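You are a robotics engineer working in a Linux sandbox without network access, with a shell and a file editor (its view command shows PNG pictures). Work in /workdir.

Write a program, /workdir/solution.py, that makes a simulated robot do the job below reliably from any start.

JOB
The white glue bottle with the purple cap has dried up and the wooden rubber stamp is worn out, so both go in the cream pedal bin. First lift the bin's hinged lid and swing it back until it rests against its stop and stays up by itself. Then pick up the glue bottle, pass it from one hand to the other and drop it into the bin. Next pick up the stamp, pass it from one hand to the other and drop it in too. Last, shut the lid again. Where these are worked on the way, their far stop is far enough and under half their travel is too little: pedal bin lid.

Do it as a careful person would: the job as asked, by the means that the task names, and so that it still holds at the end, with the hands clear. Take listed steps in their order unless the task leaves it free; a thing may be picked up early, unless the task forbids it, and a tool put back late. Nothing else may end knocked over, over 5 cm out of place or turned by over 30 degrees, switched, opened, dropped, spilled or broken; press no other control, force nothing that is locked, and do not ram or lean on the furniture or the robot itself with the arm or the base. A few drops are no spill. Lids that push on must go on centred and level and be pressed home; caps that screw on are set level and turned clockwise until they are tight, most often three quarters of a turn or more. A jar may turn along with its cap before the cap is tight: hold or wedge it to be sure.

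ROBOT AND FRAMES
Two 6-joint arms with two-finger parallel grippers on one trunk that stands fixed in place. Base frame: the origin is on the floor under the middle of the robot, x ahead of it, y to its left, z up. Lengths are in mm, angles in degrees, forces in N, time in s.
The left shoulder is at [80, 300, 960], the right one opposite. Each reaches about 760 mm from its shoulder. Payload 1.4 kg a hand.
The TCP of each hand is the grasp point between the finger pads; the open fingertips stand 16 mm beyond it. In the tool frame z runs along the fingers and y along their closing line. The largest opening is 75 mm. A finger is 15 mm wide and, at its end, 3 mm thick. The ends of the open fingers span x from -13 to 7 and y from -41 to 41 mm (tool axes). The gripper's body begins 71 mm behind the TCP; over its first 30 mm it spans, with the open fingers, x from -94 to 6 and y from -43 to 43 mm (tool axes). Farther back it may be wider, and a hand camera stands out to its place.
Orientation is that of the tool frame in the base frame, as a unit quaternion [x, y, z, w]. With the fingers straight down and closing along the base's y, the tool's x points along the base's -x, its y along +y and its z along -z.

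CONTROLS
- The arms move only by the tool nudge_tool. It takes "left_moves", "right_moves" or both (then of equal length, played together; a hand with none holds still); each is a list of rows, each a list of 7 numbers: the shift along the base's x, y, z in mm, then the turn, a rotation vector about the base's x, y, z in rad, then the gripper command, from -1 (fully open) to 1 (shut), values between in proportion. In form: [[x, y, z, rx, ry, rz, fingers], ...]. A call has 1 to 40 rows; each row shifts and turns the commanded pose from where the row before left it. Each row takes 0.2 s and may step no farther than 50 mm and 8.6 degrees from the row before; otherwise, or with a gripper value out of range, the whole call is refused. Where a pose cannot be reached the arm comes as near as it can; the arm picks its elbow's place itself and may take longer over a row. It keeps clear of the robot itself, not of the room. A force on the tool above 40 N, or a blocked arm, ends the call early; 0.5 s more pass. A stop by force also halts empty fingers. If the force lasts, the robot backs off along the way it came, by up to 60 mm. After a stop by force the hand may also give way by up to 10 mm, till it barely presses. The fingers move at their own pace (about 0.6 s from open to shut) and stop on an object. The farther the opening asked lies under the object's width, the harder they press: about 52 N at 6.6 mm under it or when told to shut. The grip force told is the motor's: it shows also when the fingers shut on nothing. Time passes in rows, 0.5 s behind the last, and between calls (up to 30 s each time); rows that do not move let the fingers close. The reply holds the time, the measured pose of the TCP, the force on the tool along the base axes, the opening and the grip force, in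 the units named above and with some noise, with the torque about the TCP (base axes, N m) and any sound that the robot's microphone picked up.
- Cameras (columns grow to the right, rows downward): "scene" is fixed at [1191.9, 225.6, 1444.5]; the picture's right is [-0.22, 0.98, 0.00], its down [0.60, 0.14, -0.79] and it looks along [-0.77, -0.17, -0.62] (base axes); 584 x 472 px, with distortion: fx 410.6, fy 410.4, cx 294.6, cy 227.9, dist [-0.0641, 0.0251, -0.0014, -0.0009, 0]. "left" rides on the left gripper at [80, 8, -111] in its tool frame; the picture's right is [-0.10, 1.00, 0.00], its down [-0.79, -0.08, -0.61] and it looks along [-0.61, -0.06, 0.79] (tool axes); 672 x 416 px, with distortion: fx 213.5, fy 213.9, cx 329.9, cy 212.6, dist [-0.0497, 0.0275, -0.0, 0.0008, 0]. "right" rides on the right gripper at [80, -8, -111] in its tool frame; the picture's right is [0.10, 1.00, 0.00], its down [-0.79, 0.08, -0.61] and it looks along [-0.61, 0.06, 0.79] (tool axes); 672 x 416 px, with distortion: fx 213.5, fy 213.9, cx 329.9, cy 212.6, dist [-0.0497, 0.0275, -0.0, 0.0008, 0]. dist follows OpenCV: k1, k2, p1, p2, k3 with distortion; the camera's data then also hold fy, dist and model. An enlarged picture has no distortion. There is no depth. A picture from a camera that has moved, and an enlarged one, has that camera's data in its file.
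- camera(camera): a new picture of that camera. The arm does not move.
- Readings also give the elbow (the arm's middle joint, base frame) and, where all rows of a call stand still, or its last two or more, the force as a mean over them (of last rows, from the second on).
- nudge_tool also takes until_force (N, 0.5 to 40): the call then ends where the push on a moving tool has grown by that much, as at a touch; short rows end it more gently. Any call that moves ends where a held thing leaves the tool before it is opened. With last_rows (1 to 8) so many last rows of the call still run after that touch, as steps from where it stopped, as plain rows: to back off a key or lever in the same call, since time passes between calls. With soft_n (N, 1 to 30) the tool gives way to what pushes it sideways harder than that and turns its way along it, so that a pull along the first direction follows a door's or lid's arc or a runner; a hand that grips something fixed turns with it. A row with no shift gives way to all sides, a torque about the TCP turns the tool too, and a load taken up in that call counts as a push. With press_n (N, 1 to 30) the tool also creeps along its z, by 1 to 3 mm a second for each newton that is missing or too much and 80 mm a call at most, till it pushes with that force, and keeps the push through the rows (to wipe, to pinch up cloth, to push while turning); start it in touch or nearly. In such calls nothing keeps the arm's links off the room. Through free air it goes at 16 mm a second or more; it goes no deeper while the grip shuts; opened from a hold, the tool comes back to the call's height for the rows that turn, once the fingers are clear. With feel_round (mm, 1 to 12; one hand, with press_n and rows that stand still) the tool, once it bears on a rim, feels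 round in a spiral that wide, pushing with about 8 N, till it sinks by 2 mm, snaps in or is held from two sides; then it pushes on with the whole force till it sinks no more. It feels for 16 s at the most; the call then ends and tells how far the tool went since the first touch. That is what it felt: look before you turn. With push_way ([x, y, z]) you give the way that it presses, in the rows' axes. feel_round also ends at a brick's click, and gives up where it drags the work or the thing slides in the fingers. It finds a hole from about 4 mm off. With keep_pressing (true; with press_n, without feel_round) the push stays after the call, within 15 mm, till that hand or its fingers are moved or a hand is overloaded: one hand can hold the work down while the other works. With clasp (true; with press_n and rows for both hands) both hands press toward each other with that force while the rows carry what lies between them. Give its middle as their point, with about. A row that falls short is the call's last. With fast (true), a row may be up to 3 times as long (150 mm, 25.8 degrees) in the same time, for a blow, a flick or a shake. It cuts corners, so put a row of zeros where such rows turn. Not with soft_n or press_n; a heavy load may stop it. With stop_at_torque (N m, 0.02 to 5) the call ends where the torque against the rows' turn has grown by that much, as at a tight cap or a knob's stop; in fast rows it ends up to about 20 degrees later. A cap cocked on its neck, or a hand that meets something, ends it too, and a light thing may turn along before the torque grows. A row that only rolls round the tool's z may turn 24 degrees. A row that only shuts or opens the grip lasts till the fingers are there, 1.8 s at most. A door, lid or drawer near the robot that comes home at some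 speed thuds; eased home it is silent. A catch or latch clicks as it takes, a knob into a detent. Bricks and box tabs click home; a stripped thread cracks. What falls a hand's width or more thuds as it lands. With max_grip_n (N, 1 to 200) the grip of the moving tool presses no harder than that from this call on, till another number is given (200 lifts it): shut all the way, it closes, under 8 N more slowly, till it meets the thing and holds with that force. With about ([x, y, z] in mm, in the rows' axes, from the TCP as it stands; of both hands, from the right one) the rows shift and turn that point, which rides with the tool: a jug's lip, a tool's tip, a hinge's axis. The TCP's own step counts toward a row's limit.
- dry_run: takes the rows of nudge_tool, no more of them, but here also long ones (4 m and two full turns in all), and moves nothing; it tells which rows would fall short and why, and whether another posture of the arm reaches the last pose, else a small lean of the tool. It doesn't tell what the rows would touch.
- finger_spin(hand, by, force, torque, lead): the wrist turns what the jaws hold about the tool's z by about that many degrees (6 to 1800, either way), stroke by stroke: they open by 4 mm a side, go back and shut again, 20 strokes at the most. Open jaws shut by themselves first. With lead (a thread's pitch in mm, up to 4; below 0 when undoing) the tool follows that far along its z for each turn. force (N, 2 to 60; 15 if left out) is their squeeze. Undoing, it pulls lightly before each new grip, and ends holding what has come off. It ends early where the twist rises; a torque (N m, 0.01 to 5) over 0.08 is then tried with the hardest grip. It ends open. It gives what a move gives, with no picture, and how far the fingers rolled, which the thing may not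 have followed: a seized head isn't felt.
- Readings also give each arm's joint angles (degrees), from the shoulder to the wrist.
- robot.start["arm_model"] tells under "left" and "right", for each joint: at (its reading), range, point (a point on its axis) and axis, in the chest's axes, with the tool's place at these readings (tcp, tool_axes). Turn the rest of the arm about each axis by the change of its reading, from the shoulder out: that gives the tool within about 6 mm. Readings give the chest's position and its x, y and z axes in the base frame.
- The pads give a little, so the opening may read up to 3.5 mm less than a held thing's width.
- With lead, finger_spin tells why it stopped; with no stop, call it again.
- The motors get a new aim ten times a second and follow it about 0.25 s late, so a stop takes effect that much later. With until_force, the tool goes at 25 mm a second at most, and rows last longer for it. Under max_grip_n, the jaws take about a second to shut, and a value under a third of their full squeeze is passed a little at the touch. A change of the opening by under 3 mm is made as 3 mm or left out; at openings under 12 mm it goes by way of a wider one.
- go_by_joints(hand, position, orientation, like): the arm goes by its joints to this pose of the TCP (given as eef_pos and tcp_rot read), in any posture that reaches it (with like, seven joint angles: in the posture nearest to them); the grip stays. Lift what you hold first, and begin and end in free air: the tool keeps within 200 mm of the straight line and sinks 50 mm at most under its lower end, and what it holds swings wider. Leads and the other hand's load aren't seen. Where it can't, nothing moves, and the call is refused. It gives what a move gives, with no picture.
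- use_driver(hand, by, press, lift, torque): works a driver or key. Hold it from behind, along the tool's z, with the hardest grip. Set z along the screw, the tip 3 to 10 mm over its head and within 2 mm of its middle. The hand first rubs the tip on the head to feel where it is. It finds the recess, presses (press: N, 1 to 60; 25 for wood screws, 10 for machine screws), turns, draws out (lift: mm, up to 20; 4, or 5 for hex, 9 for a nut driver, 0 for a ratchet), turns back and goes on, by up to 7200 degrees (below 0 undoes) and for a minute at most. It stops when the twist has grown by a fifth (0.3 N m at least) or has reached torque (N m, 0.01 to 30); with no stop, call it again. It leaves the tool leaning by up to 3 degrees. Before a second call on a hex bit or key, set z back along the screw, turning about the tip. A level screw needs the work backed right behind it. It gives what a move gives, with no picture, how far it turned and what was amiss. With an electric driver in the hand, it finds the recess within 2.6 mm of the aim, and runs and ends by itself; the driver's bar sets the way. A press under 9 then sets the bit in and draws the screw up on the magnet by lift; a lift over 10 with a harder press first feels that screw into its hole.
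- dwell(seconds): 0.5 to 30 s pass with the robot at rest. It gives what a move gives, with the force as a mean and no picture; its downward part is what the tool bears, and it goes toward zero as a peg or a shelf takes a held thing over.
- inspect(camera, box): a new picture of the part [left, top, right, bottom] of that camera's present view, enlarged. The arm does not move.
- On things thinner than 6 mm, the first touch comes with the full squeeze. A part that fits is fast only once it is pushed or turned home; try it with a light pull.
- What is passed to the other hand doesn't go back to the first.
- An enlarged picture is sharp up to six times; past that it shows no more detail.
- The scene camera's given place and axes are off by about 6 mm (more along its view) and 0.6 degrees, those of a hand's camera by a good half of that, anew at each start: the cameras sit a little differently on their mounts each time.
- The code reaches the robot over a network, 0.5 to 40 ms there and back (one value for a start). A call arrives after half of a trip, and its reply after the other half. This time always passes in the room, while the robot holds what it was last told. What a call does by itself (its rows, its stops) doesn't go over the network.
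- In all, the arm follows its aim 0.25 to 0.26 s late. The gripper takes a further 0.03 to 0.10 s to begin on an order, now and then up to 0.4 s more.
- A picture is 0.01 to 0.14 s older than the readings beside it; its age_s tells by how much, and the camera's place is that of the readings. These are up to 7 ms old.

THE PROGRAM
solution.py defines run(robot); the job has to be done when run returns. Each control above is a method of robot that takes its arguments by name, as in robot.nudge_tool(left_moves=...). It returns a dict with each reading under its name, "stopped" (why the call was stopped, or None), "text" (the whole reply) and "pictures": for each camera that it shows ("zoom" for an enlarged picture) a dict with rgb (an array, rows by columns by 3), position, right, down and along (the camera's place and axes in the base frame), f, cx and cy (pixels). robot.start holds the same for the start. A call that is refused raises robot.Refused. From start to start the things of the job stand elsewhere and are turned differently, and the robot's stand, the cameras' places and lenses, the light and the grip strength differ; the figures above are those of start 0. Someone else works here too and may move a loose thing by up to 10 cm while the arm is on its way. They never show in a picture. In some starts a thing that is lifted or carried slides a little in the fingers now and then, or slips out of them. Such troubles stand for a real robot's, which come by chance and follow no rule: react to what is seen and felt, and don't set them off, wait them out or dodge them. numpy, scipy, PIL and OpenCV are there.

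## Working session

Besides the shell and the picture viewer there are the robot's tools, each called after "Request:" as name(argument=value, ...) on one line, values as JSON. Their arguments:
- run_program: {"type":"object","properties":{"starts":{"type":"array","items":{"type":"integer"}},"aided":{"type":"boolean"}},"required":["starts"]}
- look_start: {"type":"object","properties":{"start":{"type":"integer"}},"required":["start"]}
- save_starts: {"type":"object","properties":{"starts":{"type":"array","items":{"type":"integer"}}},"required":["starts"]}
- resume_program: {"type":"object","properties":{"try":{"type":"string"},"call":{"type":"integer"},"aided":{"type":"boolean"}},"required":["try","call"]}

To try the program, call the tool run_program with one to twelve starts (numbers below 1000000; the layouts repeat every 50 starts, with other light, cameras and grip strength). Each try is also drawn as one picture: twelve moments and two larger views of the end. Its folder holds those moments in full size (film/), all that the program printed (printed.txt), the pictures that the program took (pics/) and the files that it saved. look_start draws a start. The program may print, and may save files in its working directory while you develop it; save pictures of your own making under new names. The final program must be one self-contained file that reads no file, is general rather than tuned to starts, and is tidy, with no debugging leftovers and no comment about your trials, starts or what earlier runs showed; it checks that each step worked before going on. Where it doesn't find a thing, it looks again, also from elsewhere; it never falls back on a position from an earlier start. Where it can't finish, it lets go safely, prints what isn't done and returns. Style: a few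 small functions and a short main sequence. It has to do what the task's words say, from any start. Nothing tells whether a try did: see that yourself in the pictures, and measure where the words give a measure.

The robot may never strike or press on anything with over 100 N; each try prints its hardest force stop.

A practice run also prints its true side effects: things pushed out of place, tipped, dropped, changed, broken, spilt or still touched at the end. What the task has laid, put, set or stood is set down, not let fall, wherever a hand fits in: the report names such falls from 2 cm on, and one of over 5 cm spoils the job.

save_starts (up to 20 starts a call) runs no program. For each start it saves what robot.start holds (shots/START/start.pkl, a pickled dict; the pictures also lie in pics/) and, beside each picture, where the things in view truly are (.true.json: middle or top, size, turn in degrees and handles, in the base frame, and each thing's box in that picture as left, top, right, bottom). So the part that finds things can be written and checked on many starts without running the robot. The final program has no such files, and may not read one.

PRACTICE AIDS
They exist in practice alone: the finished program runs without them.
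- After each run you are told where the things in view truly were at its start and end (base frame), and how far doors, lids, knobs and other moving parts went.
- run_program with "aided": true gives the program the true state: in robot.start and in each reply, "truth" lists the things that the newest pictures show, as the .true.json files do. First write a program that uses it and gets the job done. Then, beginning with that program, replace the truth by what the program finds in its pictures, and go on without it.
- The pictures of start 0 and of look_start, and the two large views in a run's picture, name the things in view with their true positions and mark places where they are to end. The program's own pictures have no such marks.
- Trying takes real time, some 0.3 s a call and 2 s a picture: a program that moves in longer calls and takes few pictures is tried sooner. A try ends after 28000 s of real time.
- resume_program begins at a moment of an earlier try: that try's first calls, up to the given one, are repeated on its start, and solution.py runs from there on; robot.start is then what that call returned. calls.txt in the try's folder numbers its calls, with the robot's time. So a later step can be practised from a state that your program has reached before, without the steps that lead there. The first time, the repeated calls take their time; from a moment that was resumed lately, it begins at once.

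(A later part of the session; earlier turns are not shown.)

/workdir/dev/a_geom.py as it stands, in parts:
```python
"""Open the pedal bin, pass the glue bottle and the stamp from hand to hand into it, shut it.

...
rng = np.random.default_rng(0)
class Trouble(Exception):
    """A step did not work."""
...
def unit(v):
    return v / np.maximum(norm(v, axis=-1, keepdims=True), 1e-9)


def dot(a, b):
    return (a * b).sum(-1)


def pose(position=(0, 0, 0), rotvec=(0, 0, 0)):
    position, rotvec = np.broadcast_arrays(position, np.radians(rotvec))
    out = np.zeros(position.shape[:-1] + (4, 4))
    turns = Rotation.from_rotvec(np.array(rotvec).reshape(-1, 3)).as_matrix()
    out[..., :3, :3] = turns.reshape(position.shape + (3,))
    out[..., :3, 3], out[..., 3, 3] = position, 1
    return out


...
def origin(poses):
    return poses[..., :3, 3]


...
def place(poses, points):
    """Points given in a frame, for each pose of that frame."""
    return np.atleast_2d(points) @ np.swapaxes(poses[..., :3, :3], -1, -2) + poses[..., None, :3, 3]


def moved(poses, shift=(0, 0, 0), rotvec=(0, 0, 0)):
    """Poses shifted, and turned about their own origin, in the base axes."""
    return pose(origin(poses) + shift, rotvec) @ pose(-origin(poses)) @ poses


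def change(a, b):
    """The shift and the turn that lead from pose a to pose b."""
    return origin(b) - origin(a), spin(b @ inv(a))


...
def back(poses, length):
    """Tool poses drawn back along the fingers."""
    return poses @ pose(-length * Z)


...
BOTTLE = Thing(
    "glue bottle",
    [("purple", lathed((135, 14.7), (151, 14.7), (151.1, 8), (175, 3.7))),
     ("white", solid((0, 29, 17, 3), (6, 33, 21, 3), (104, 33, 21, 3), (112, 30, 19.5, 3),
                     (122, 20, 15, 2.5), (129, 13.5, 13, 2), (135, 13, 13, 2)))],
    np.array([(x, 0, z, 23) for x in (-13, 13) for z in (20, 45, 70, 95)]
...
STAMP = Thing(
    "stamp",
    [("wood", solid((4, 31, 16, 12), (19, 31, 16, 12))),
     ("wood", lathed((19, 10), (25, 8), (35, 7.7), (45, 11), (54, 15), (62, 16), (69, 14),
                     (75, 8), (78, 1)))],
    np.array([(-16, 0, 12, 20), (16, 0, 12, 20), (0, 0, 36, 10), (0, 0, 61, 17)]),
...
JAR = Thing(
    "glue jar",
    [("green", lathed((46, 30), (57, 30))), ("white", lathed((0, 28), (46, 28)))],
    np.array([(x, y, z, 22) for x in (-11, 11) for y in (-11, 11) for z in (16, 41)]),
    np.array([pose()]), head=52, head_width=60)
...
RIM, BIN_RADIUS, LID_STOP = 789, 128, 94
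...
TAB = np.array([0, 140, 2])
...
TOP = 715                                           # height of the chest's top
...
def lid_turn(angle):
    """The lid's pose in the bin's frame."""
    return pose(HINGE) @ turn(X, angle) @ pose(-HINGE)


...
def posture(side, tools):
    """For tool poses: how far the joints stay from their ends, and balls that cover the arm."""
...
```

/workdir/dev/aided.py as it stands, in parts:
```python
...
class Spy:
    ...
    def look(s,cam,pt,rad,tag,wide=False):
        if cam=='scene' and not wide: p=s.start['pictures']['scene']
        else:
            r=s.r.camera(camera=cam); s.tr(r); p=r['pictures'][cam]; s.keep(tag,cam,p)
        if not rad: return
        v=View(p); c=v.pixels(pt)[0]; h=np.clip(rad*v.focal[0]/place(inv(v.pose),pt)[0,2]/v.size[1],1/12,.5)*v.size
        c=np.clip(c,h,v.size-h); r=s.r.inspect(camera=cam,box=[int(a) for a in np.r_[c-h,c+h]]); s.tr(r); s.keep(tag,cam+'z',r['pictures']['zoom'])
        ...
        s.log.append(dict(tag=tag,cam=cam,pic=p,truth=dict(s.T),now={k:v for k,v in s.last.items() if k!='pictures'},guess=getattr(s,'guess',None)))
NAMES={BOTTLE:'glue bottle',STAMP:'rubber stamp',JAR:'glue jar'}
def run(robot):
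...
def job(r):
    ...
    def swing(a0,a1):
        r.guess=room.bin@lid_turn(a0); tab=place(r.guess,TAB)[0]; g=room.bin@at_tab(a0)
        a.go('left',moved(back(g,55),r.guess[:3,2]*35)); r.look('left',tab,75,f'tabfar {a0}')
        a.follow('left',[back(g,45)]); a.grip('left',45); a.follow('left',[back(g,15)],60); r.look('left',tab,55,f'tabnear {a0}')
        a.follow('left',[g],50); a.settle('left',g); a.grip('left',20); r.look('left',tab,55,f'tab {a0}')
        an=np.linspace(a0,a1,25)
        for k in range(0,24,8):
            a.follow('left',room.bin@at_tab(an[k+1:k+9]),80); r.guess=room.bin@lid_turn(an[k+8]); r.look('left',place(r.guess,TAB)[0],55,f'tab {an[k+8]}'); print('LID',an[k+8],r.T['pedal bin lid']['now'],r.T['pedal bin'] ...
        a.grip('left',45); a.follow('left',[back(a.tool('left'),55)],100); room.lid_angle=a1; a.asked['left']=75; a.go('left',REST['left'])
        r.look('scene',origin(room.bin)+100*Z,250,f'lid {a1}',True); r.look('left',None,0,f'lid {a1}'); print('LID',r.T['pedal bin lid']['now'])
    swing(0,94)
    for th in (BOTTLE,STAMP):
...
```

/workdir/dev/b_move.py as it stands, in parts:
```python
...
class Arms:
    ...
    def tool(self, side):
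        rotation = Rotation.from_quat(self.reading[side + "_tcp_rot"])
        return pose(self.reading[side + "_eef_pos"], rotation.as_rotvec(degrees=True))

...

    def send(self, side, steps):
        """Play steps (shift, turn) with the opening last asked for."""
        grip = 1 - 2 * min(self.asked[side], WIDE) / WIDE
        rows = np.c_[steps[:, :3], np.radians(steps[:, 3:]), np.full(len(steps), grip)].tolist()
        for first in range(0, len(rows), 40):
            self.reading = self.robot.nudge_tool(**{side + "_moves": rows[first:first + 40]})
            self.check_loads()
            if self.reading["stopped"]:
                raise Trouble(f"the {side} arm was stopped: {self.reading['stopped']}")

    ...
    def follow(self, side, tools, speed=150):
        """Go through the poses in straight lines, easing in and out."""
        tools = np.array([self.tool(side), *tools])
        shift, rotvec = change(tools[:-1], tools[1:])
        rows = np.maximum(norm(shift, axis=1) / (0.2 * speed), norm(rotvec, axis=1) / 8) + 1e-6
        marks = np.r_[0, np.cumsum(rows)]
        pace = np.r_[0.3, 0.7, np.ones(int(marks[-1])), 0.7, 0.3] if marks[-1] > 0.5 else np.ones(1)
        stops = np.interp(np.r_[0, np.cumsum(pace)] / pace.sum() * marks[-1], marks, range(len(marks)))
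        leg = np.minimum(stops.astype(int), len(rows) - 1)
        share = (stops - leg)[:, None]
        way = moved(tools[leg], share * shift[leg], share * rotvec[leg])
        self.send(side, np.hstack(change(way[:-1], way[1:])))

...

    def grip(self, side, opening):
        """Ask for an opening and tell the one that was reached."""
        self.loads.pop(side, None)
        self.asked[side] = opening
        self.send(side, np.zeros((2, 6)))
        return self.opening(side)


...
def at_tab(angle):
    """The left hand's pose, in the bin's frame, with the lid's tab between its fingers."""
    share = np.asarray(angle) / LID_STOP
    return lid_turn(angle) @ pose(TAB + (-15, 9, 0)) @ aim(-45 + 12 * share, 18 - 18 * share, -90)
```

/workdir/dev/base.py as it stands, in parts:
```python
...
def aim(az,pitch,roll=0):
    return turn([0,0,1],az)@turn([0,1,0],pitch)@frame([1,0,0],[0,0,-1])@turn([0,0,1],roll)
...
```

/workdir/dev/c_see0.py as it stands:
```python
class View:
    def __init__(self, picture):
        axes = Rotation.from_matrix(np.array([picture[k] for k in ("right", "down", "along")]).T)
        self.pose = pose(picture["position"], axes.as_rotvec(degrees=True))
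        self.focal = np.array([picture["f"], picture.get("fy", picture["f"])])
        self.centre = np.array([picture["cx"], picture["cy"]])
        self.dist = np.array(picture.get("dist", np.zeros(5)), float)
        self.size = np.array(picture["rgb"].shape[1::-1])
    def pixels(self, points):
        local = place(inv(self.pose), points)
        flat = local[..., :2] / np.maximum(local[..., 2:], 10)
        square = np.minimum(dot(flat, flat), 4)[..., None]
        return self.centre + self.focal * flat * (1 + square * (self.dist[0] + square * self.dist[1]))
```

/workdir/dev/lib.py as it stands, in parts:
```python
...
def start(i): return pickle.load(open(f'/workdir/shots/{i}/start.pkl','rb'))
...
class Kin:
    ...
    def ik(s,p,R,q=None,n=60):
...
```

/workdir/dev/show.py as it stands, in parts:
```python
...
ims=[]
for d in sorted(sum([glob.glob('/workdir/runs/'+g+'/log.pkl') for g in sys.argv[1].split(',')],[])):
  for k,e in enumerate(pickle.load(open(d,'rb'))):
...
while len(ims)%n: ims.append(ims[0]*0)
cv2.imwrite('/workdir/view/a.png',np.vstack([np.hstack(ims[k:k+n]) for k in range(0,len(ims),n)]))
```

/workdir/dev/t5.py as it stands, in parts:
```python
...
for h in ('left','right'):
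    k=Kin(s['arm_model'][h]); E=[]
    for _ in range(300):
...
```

```bash
cd /workdir; head -17 runs/005_start0/printed.txt | cut -c1-130
```

```text
 right t 1.8 at [ 379.6 -330.  1040.2] err [-0.4  0.   0.2] [-0.1  0.4 -0.4] F [1.2, 1.1, 0.0] gap 75.0 0.1  
 right t 4.6 at [ 615.9 -376.9  851.7] err [-1.1  3.1  1.7] [ 0.4 -0.1 -0.2] F [-14.3, 3.2, -2.3] gap 75.0 0.0  
dwell [-0.7  3.1  2.2] [-9.7, 2.4, -1.7]
down right t 7.1 at [ 619.9 -378.4  783.9] err [2.9 1.6 8.9] [ 0.2 -0.8 -0.2] F [1.8, 0.9, 1.5] gap 62.0 0.2  
dwell [2.9 1.5 9. ] [0.8, 0.2, 1.4]
dwell [2.8 1.4 8.9] [1.3, 0.7, 1.3]
zero right t 9.8 at [ 619.8 -378.6  783.8] err [2.8 1.4 8.8] [ 0.  -0.8 -0.2] F [0.4, 1.4, 1.1] gap 62.0 0.0  
dz-1 right t 10.5 at [ 619.4 -378.5  783. ] err [2.4 1.5 9. ] [ 0.  -0.8 -0.2] F [0.4, -0.7, 1.8] gap 62.0 0.0  
dz-1 right t 11.4 at [ 619.1 -378.   780.7] err [2.1 2.  7.7] [ 0.2 -0.8 -0.2] F [8.6, -1.8, -0.1] gap 62.0 0.1  
dz-2 right t 12.2 at [ 619.  -378.1  779.3] err [2.  1.9 8.3] [ 0.  -0.8 -0.2] F [1.4, 0.7, 1.8] gap 62.0 0.1  
dz-5 right t 12.9 at [ 619.1 -378.7  774.2] err [2.1 1.3 8.2] [ 0.  -0.8 -0.2] F [8.0, -1.5, 0.5] gap 62.0 0.0  
dz2 right t 13.6 at [ 618.6 -377.8  773.7] err [1.6 2.2 5.7] [ 0.1 -0.7 -0.1] F [-2.6, 0.6, 1.0] gap 62.0 0.1  
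dz2 right t 14.3 at [ 618.5 -378.1  773.9] err [1.5 1.9 3.9] [ 0.  -0.7 -0.2] F [-1.1, -0.3, -0.6] gap 62.0 0.1  
dz2 right t 15.0 at [ 617.6 -378.   773.7] err [0.6 2.  1.7] [ 0.  -0.5 -0.2] F [-2.3, 1.2, 0.7] gap 62.0 0.0  
dz5 right t 15.7 at [ 614.2 -377.6  773.5] err [-2.8  2.4 -3.5] [ 0.3  0.3 -0.2] F [-4.8, 1.4, -0.9] gap 62.0 0.1  
dz5 right t 16.4 at [ 614.  -377.4  776.6] err [-3.   2.6 -5.4] [ 0.3  0.5 -0.2] F [-7.1, 0.8, -1.8] gap 62.0 0.0  
dz10 right t 17.1 at [ 613.4 -377.5  781.9] err [ -3.6   2.5 -10.1] [ 0.3  0.8 -0.3] F [5.5, -0.9, -2.4] gap 62.0 0.1  
```

```bash
cd /workdir/dev; cat > t7.py <<'E'
from lib import *
import re
exec(open('base.py').read())
np.set_printoptions(precision=2,suppress=True,linewidth=170,sign=' ',floatmode='fixed')
k=Kin(start(0)['arm_model']['right']); R=aim(0,68); last=None
for l in open('../runs/005_start0/printed.txt').read().split('\n')[1:]:
    if ' at ' not in l: continue
    v=[np.array(x.replace(',',' ').split(),float) for x in re.findall(r'\[(.*?)\]',l)]
    qc,_=k.ik(v[0]-v[1],R); qm,_=k.ik(v[0],Rot.from_rotvec(np.radians(v[2])).as_matrix()@R)
    if last is not None: print(l[:8],np.degrees(qc-last)[:4],np.degrees(qm-qc)[:5])
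    last=qc
E
python3 t7.py
```

```text
down rig [  0.00   1.29  14.55 -15.84] [ 0.12 -0.79 -0.32  0.32 -0.17]
zero rig [ 0.00  0.00  0.00  0.00] [ 0.16 -0.86 -0.15  0.20  0.03]
dz-1 rig [-0.00  0.07  0.09 -0.16] [ 0.17 -1.05  0.17  0.06  0.03]
dz-1 rig [-0.00  0.07  0.09 -0.16] [ 0.15 -1.07  0.51 -0.23 -0.16]
dz-2 rig [-0.00  0.15  0.17 -0.32] [ 0.20 -1.20  0.64 -0.25  0.04]
dz-5 rig [-0.00  0.38  0.39 -0.77] [ 0.14 -1.15  0.55 -0.22  0.02]
dz2 righ [ 0.00 -0.16 -0.15  0.31] [ 0.20 -1.02  0.85 -0.53 -0.07]
dz2 righ [ 0.00 -0.15 -0.16  0.31] [ 0.20 -0.93  1.09 -0.88  0.06]
dz2 righ [ 0.00 -0.15 -0.16  0.31] [ 0.20 -0.81  1.32 -1.03  0.08]
dz5 righ [ 0.00 -0.36 -0.44  0.80] [ 0.14 -0.47  1.67 -0.89 -0.11]
dz5 righ [ 0.00 -0.33 -0.49  0.82] [ 0.16 -0.13  1.41 -0.76 -0.07]
dz10 rig [ 0.00 -0.58 -1.14  1.72] [ 0.16  0.35  1.48 -1.02  0.00]
dz-10 ri [-0.00  0.58  1.14 -1.72] [ 0.19 -0.14  0.84 -0.49 -0.01]
dz-10 ri [-0.00  0.69  0.94 -1.62] [ 0.11 -0.73  0.92 -0.47 -0.11]
dxy2 rig [ 0.24  0.69 -1.38  0.67] [ 0.02 -0.97  0.84 -0.45 -0.12]
dxy2 rig [ 0.24  0.73 -1.44  0.71] [-0.08 -1.12  1.20 -0.57 -0.15]
dxy5 rig [ 0.59  2.05 -4.10  2.02] [-0.19 -1.36  1.62 -0.94 -0.29]
dxy-2 ri [-0.23 -0.89  1.79 -0.89] [-0.07 -0.31  0.80 -0.37 -0.16]
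dxy-2 ri [-0.24 -0.78  1.56 -0.76] [ 0.04  0.60 -0.00  0.32 -0.02]
dxy-5 ri [-0.60 -1.79  3.57 -1.75] [ 0.26  0.72  0.38  0.20  0.06]
grip rig [ 0.00  0.00  0.00  0.00] [ 0.25  0.84  0.22  0.35  0.07]
dz2 righ [ 0.00 -0.15 -0.17  0.32] [ 0.21  0.74  0.40 -0.03  0.02]
grip rig [ 0.00  0.00  0.00  0.00] [ 0.24  0.67  0.43 -0.11  0.11]
dz60 5 r [-0.00 -2.06 -9.63 11.69] [ 0.16 -0.11  1.63 -0.82  0.04]
dz-60 5  [  0.00   2.06   9.63 -11.69] [ 0.12 -1.45  0.68 -0.25  0.06]
dz60 15  [-0.00 -2.06 -9.63 11.69] [ 0.09  0.01  1.52 -0.74  0.07]
dz-60 15 [  0.00   2.06   9.63 -11.69] [ 0.06 -1.09 -0.03  0.00  0.03]
dz60 30  [-0.00 -2.06 -9.63 11.69] [ 0.09  0.17  1.39 -0.77  0.07]
dz-60 30 [  0.00   2.06   9.63 -11.69] [ 0.09 -0.95 -0.25  0.38  0.08]
```

```bash
cd /workdir/dev; cat > c_fit.py <<'E'
# ---------------------------------------------------------------- fitting shapes to pictures

def ramp(value, low, high):
    return np.clip((value - low) / (high - low), 0, 1)


def likeness(colour, tones):
    """How much like the named colour the tones (logarithms of red, green and blue) are."""
    red, green, blue = np.moveaxis(tones, -1, 0)
    if colour == "purple":
        return ramp(blue - green, 0.2, 0.45) * ramp(red - green, 0, 0.15)
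    if colour == "green":
        return ramp(green - red, 0.1, 0.3)
    if colour == "wood":
        return np.maximum(ramp(green - blue, 0.1, 0.25) * ramp(red - green, -0.05, 0.05), ramp(green, 5.4, 5.5))
    return ramp(np.minimum(green, blue), 3.6, 4.4)


def edge_match(colour, inner, outer):
    """How well the tones on the two sides of an outline suit a part of that colour, 0 to 1."""
    if colour == "dark":
        return np.tanh(np.maximum((outer - inner).mean(-1), 0) / 0.5)
    step = inner - outer
    light = step.mean(-1)
    contrast = np.hypot(light, 2.5 * norm(step - light[..., None], axis=-1))
    return likeness(colour, inner) * contrast / (contrast + 0.2)


class View:
    """A picture with its camera."""

    def __init__(self, picture, mount_error=(0, 0, 0)):
        axes = Rotation.from_matrix(np.array([picture[k] for k in ("right", "down", "along")]).T)
        self.pose = pose(picture["position"], axes.as_rotvec(degrees=True)) @ pose(mount_error)
        self.focal = np.array([picture["f"], picture.get("fy", picture["f"])])
        self.centre = np.array([picture["cx"], picture["cy"]])
        self.dist = picture.get("dist", (0, 0))
        self.size = np.array(picture["rgb"].shape[1::-1])
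        self.tones = np.log(np.asarray(picture["rgb"], np.float32) + 10)

    def bulge(self, flat):
        square = np.minimum(dot(flat, flat), 4)[..., None]
        return 1 + square * (self.dist[0] + square * self.dist[1])

    def depth(self, points):
        return np.maximum((points - origin(self.pose)) @ self.pose[:3, 2], 10)

    def pixels(self, points):
        flat = (points - origin(self.pose)) @ self.pose[:3, :2] / self.depth(points)[..., None]
        return self.centre + self.focal * flat * self.bulge(flat)

    def points(self, pixels, depths):
        flat = seen = (pixels - self.centre) / self.focal
        for _ in range(5):
            flat = seen / self.bulge(flat)
        return place(self.pose, np.c_[flat, np.ones(len(flat))] * depths[:, None])

    def shows(self, pixels):
        return ((pixels > 2) & (pixels < self.size - 3)).all(-1)

    def outline(self, parts, at):
        """The outline of the parts at a pose: by colour, points in their frame and normals."""
        colours = list(dict.fromkeys(colour for colour, _ in parts))
        labels = np.zeros(self.size[::-1], np.uint8)
        slices = [(colour, place(at, rings[k:k + 2].reshape(-1, 3)))
                  for colour, rings in parts for k in range(len(rings) - 1)]
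        for colour, points in sorted(slices, key=lambda s: -norm(s[1].mean(0) - origin(self.pose))):
            hull = cv2.convexHull(np.int32(16 * self.pixels(points)))
            cv2.fillConvexPoly(labels, hull, 1 + colours.index(colour), shift=4)
        found = []
        for label, colour in enumerate(colours, 1):
            surface = place(at, np.vstack([r.reshape(-1, 3) for c, r in parts if c == colour]))
            for line in cv2.findContours(np.uint8(labels == label), cv2.RETR_EXTERNAL, cv2.CHAIN_APPROX_NONE)[0]:
                line = line[:, 0].astype(float)
                normals = unit(np.roll(line, -3, 0) - np.roll(line, 3, 0))[:, ::-1] * (-1, 1)
                keep = np.flatnonzero(self.shows(line))[::1 + len(line) // 110]
                if len(keep) > 8:
                    nearest = cKDTree(self.pixels(surface)).query(line[keep])[1]
                    points = self.points(line[keep], self.depth(surface[nearest]))
                    found.append((colour, place(inv(at), points), normals[keep]))
        return found

    def scorer(self, parts, at, grain):
        """A function that rates poses near this one by edges about grain mm wide."""
        outline = self.outline(parts, at)
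        width = max(1.2, grain * self.focal[0] / self.depth(origin(at)))
        tones = cv2.blur(cv2.blur(self.tones, (int(width) | 1,) * 2), (int(1.4 * width + 1) | 1,) * 2)

        def score(poses):
            marks = [np.zeros((len(poses), 1))]
            for colour, points, normals in outline:
                pixels = self.pixels(place(poses, points))
                marks.append(edge_match(colour, *(sample(tones, pixels + way * width * normals) for way in (-1, 1))))
            return np.hstack(marks).mean(1)
        return score


def sample(image, pixels):
    return cv2.remap(image, np.float32(pixels), None, cv2.INTER_LINEAR, borderMode=cv2.BORDER_REPLICATE)


def fit(view, parts, guess, doubt, grains=(5, 3, 2, 1.2, 0.7, 0.5)):
    """Draw a guessed pose to the edges in the view. Returns the pose and its score, 0 to 1.

    doubt tells how far off the guess may be: shifts along, then turns about, the base axes.
    """
    def poses(errors):
        return moved(guess, errors[..., :3] * doubt[:3], errors[..., 3:] * doubt[3:])

    error, spread = np.zeros(6), np.eye(6)
    for grain in grains:
        score = view.scorer(parts, poses(error), grain)
        spread = spread + np.diag(np.minimum(grain / np.array(doubt), 0.5) ** 2)
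        for _ in range(3):
            errors = rng.multivariate_normal(error, spread, 300)
            chosen = errors[np.argsort(0.004 * dot(errors, errors) - score(poses(errors)))[:25]]
            error, spread = chosen.mean(0), (chosen - error).T @ (chosen - error) / len(chosen)
    found = poses(error)
    return found, view.scorer(parts, found, grains[-1])(found[None])[0]


E
cat > vis.py <<'E'
import pickle,glob,re,time,sys,json
exec(open('/workdir/dev/a_geom.py').read()+open('/workdir/dev/b_move.py').read()+open('/workdir/dev/c_fit.py').read())
np.set_printoptions(precision=1,suppress=True,linewidth=170,floatmode='fixed')
def entries(g,tag,cam):
    for d in sorted(sum([glob.glob('/workdir/runs/'+x+'/log.pkl') for x in g.split(',')],[])):
        for k,e in enumerate(pickle.load(open(d,'rb'))):
            if re.search(tag,e['tag']) and re.fullmatch(cam,e['cam']):
                e['pic']['rgb']=cv2.imdecode(e['pic']['rgb'],1); e['id']=d.split('/')[3].split('start')[1]+f'/{k}'; yield e
def tool(e,h): return pose(e['now'][h+'_eef_pos'],Rotation.from_quat(e['now'][h+'_tcp_rot']).as_rotvec(degrees=True))
IM=[]
def draw(pic,v,sets,text='',crop=True,size=300):
    im=np.ascontiguousarray(pic['rgb'][:,:,::-1]).copy(); P=[]
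    for parts,at,col in sets:
        for c,p,n in v.outline(parts,at): P+=[(uv,col) for uv in v.pixels(place(at,p))]
    A=np.array([p for p,_ in P]) if P and crop else np.array([[0,0],v.size])
    m=(A.min(0)+A.max(0))/2; h=(A.max(0)-A.min(0)).max()/2*(1.25 if crop else 1); s=size/2/h
    im=cv2.warpAffine(im,np.array([[s,0,size/2-s*m[0]],[0,s,size/2-s*m[1]]]),(size,size))
    for uv,col in P: cv2.circle(im,tuple(int(round(a*4)) for a in (uv-m)*s+size/2),3,col,-1,cv2.LINE_AA,2)
    cv2.putText(im,text,(2,12),0,.42,(255,255,0),1); IM.append(im)
def flush(n=5,out='/workdir/view/a.png'):
    while len(IM)%n: IM.append(IM[0]*0)
    cv2.imwrite(out,np.vstack([np.hstack(IM[k:k+n]) for k in range(0,len(IM),n)])); IM.clear()
NAMES={BOTTLE:'glue bottle',STAMP:'rubber stamp',JAR:'glue jar'}
G=(0,255,0);RED=(0,0,255)
E
cat > v1.py <<'E'
exec(open('vis.py').read())
for e in entries('004*','^(find|hover|atgrasp|held|offer|take)','.*z'):
    th=[t for t in NAMES if e['tag'].endswith(t.name)][0]; t=e['truth'][NAMES[th]]
    g=e['guess'] if e['cam']!='scenez' else pose([*t['centre'][:2],TOP],t['yaw']*Z)
    v=View(e['pic']); t0=time.time(); at,s=fit(v,th.parts,g,(12,12,.1,.1,.1,10) if e['cam']=='scenez' else (8,8,8,3,3,8))
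    print(e['tag'],round(s,2),*change(g,at),round(time.time()-t0,2)); draw(e['pic'],v,[(th.parts,at,G)],e['tag'])
flush()
E
python3 v1.py
```

```text
find glue bottle 0.34 [18.8 13.5 -0.0] [-0.1 -0.0 -1.4] 0.17
find stamp 0.45 [13.9 11.8  0.0] [ 0.0  0.0 -6.1] 0.12
find glue jar 0.41 [10.4  8.7  0.0] [ 0.0 -0.0 -1.9] 0.19
hover glue bottle 0.61 [ 14.2   2.8 -17.8] [-0.7  0.7  4.0] 0.21
atgrasp glue bottle 0.52 [ 11.4   0.8 -12.8] [-1.1  1.1  1.1] 0.24
held glue bottle 0.67 [  5.4   0.7 -11.8] [0.5 0.3 0.0] 0.22
offer glue bottle 0.48 [ 8.1 -8.6 -7.3] [-2.9 -0.5  1.7] 0.2
take glue bottle 0.56 [ 1.0 -7.0 -4.0] [-0.7  3.7  1.0] 0.13
hover stamp 0.48 [ 8.5  0.5 -8.5] [-0.8  3.3 -0.5] 0.14
atgrasp stamp 0.49 [ 5.7 -1.1 -6.1] [-0.8  4.2 -1.9] 0.12
held stamp 0.42 [ -9.6  -0.6 -15.8] [1.4 3.4 5.2] 0.12
offer stamp 0.49 [  6.4 -25.5  -9.8] [-0.9  4.9  3.5] 0.11
take stamp 0.48 [  0.0 -17.3  -1.7] [5.4 3.9 6.3] 0.11
```

View /workdir/view/a.png

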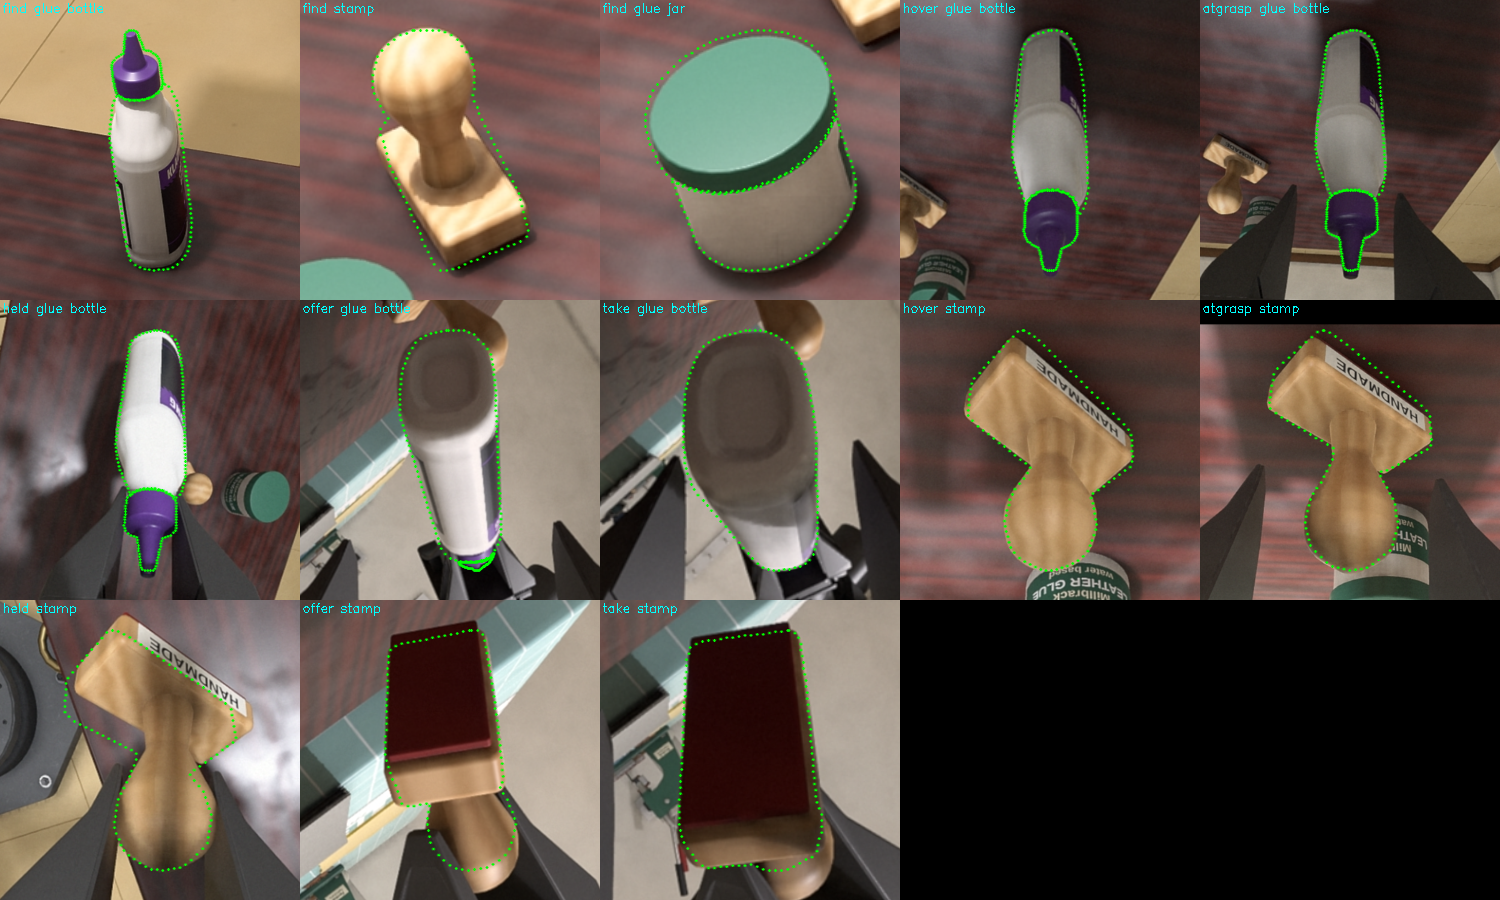

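```bash
cd /workdir/dev; python3 - <<'E'
s=open('b_move.py').read()
s=s.replace('''    share = np.asarray(angle) / LID_STOP
    return lid_turn(angle) @ pose(TAB + (-15, 9, 0)) @ aim(-45 + 12 * share, 18 - 18 * share, -90)''','''    dip = np.interp(angle, (0, 25), (17, 0))
    return lid_turn(angle) @ pose(TAB + (-20, 4, 0)) @ aim(-42, dip, -90)''')
s=s.replace('''        for _ in range(3):
            if norm(origin(goal) - origin(self.tool(side))) > 1.5:''','''        for _ in range(7):
            if norm(origin(goal) - origin(self.tool(side))) > 2:''')
s=s.replace("def send(self, side, steps):","def send(self, side, steps, **options):").replace("rows[first:first + 40]})","rows[first:first + 40]}, **options)")
s=s.replace("def grip(self, side, opening):","def grip(self, side, opening, force=200):").replace("np.zeros((2, 6)))","np.zeros((2, 6)), max_grip_n=force)")
s=s.replace("np.ones(int(marks[-1])), 0.7, 0.3] if marks[-1] > 0.5","np.ones(int(marks[-1])), 0.7, 0.3] if marks[-1] > 1")
open('b_move.py','w').write(s)
s=open('aided.py').read()
s=s.replace("a.grip('left',20); r.look","a.grip('left',0,20); r.look")
s=s.replace("print('LID',r.T['pedal bin lid']['now'])","print('LID',r.T['pedal bin lid']['now'])\n        if abs(r.T['pedal bin lid']['now']-a1)>3: raise Trouble('lid')")
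s=s.replace("a.follow('left',[back(g,45)]); a.grip('left',45);","a.asked['left']=45; a.follow('left',[back(g,45)]);")
s=s.replace("if cam=='scene' and not wide: p=s.start['pictures']['scene']","""if cam=='scene' and not wide: p=s.start['pictures']['scene']
        elif rad and not wide and not tag.startswith('hover'):
            p=dict(s.start['pictures'][cam]); tl=lambda r: pose(r[cam+'_eef_pos'],Rotation.from_quat(r[cam+'_tcp_rot']).as_rotvec(degrees=True))
            C=tl(s.last)@inv(tl(s.start))@View(p).pose; p.update(position=C[:3,3],right=C[:3,0],down=C[:3,1],along=C[:3,2])""")
open('aided.py','w').write(s)
E
cat > t8.py <<'E'
exec(open('a_geom.py').read()+open('b_move.py').read())
for x in (490,540,590):
  for y in (170,220,270):
    T=pose((x,y,RIM))@at_tab(np.array([-1,5,10,15,20,25,30,50,80,96.]))
    print(x,y,posture('left',T)[0].round(),posture('left',back(T[[0,-1]],55))[0].round())
E
python3 t8.py; cat a_geom.py b_move.py c_see0.py aided.py > ../solution.py
```

```text
490 170 [15. 17. 18. 19. 21. 22. 27. 51. 52. 30.] [ 9. 21.]
490 220 [10. 12. 13. 14. 15. 16. 20. 44. 54. 39.] [ 6. 29.]
490 270 [ 7.  8.  9.  9. 10. 11. 15. 38. 55. 44.] [ 4. 34.]
540 170 [18. 19. 21. 22. 23. 24. 29. 51. 48. 10.] [12.  6.]
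540 220 [13. 14. 15. 16. 17. 18. 23. 45. 53. 30.] [ 8. 28.]
540 270 [ 9. 10. 11. 12. 13. 14. 18. 39. 54. 42.] [ 6. 35.]
590 170 [ 20.  22.  23.  24.  25.  26.  30.  52.  31. -15.] [ 15. -15.]
590 220 [15. 17. 18. 19. 20. 21. 25. 46. 39.  4.] [11.  5.]
590 270 [11. 13. 13. 14. 15. 16. 20. 41. 44. 23.] [ 7. 24.]
```

```bash
cd /workdir/dev; sed -i 's/aim(-42, dip, -90)/aim(-31, dip, -90)/; s/TAB + (-20, 4, 0)/TAB + (-18, 3, 0)/' b_move.py; python3 t8.py; cat a_geom.py b_move.py c_see0.py aided.py > ../solution.py
```

```text
490 170 [18. 21. 22. 24. 26. 30. 31. 42. 55. 37.] [19. 34.]
490 220 [19. 21. 22. 23. 23. 24. 28. 43. 61. 41.] [13. 37.]
490 270 [14. 15. 16. 17. 17. 18. 22. 43. 62. 46.] [ 9. 42.]
540 170 [25. 27. 28. 30. 32. 34. 39. 52. 58. 38.] [23. 37.]
540 220 [23. 24. 25. 26. 27. 28. 31. 52. 64. 45.] [17. 41.]
540 270 [18. 19. 20. 20. 21. 21. 25. 45. 71. 50.] [12. 46.]
590 170 [31. 33. 34. 35. 36. 37. 40. 59. 50. 21.] [26. 28.]
590 220 [25. 27. 28. 29. 29. 30. 34. 53. 57. 36.] [20. 42.]
590 270 [20. 22. 23. 23. 24. 24. 28. 46. 61. 47.] [15. 49.]
```

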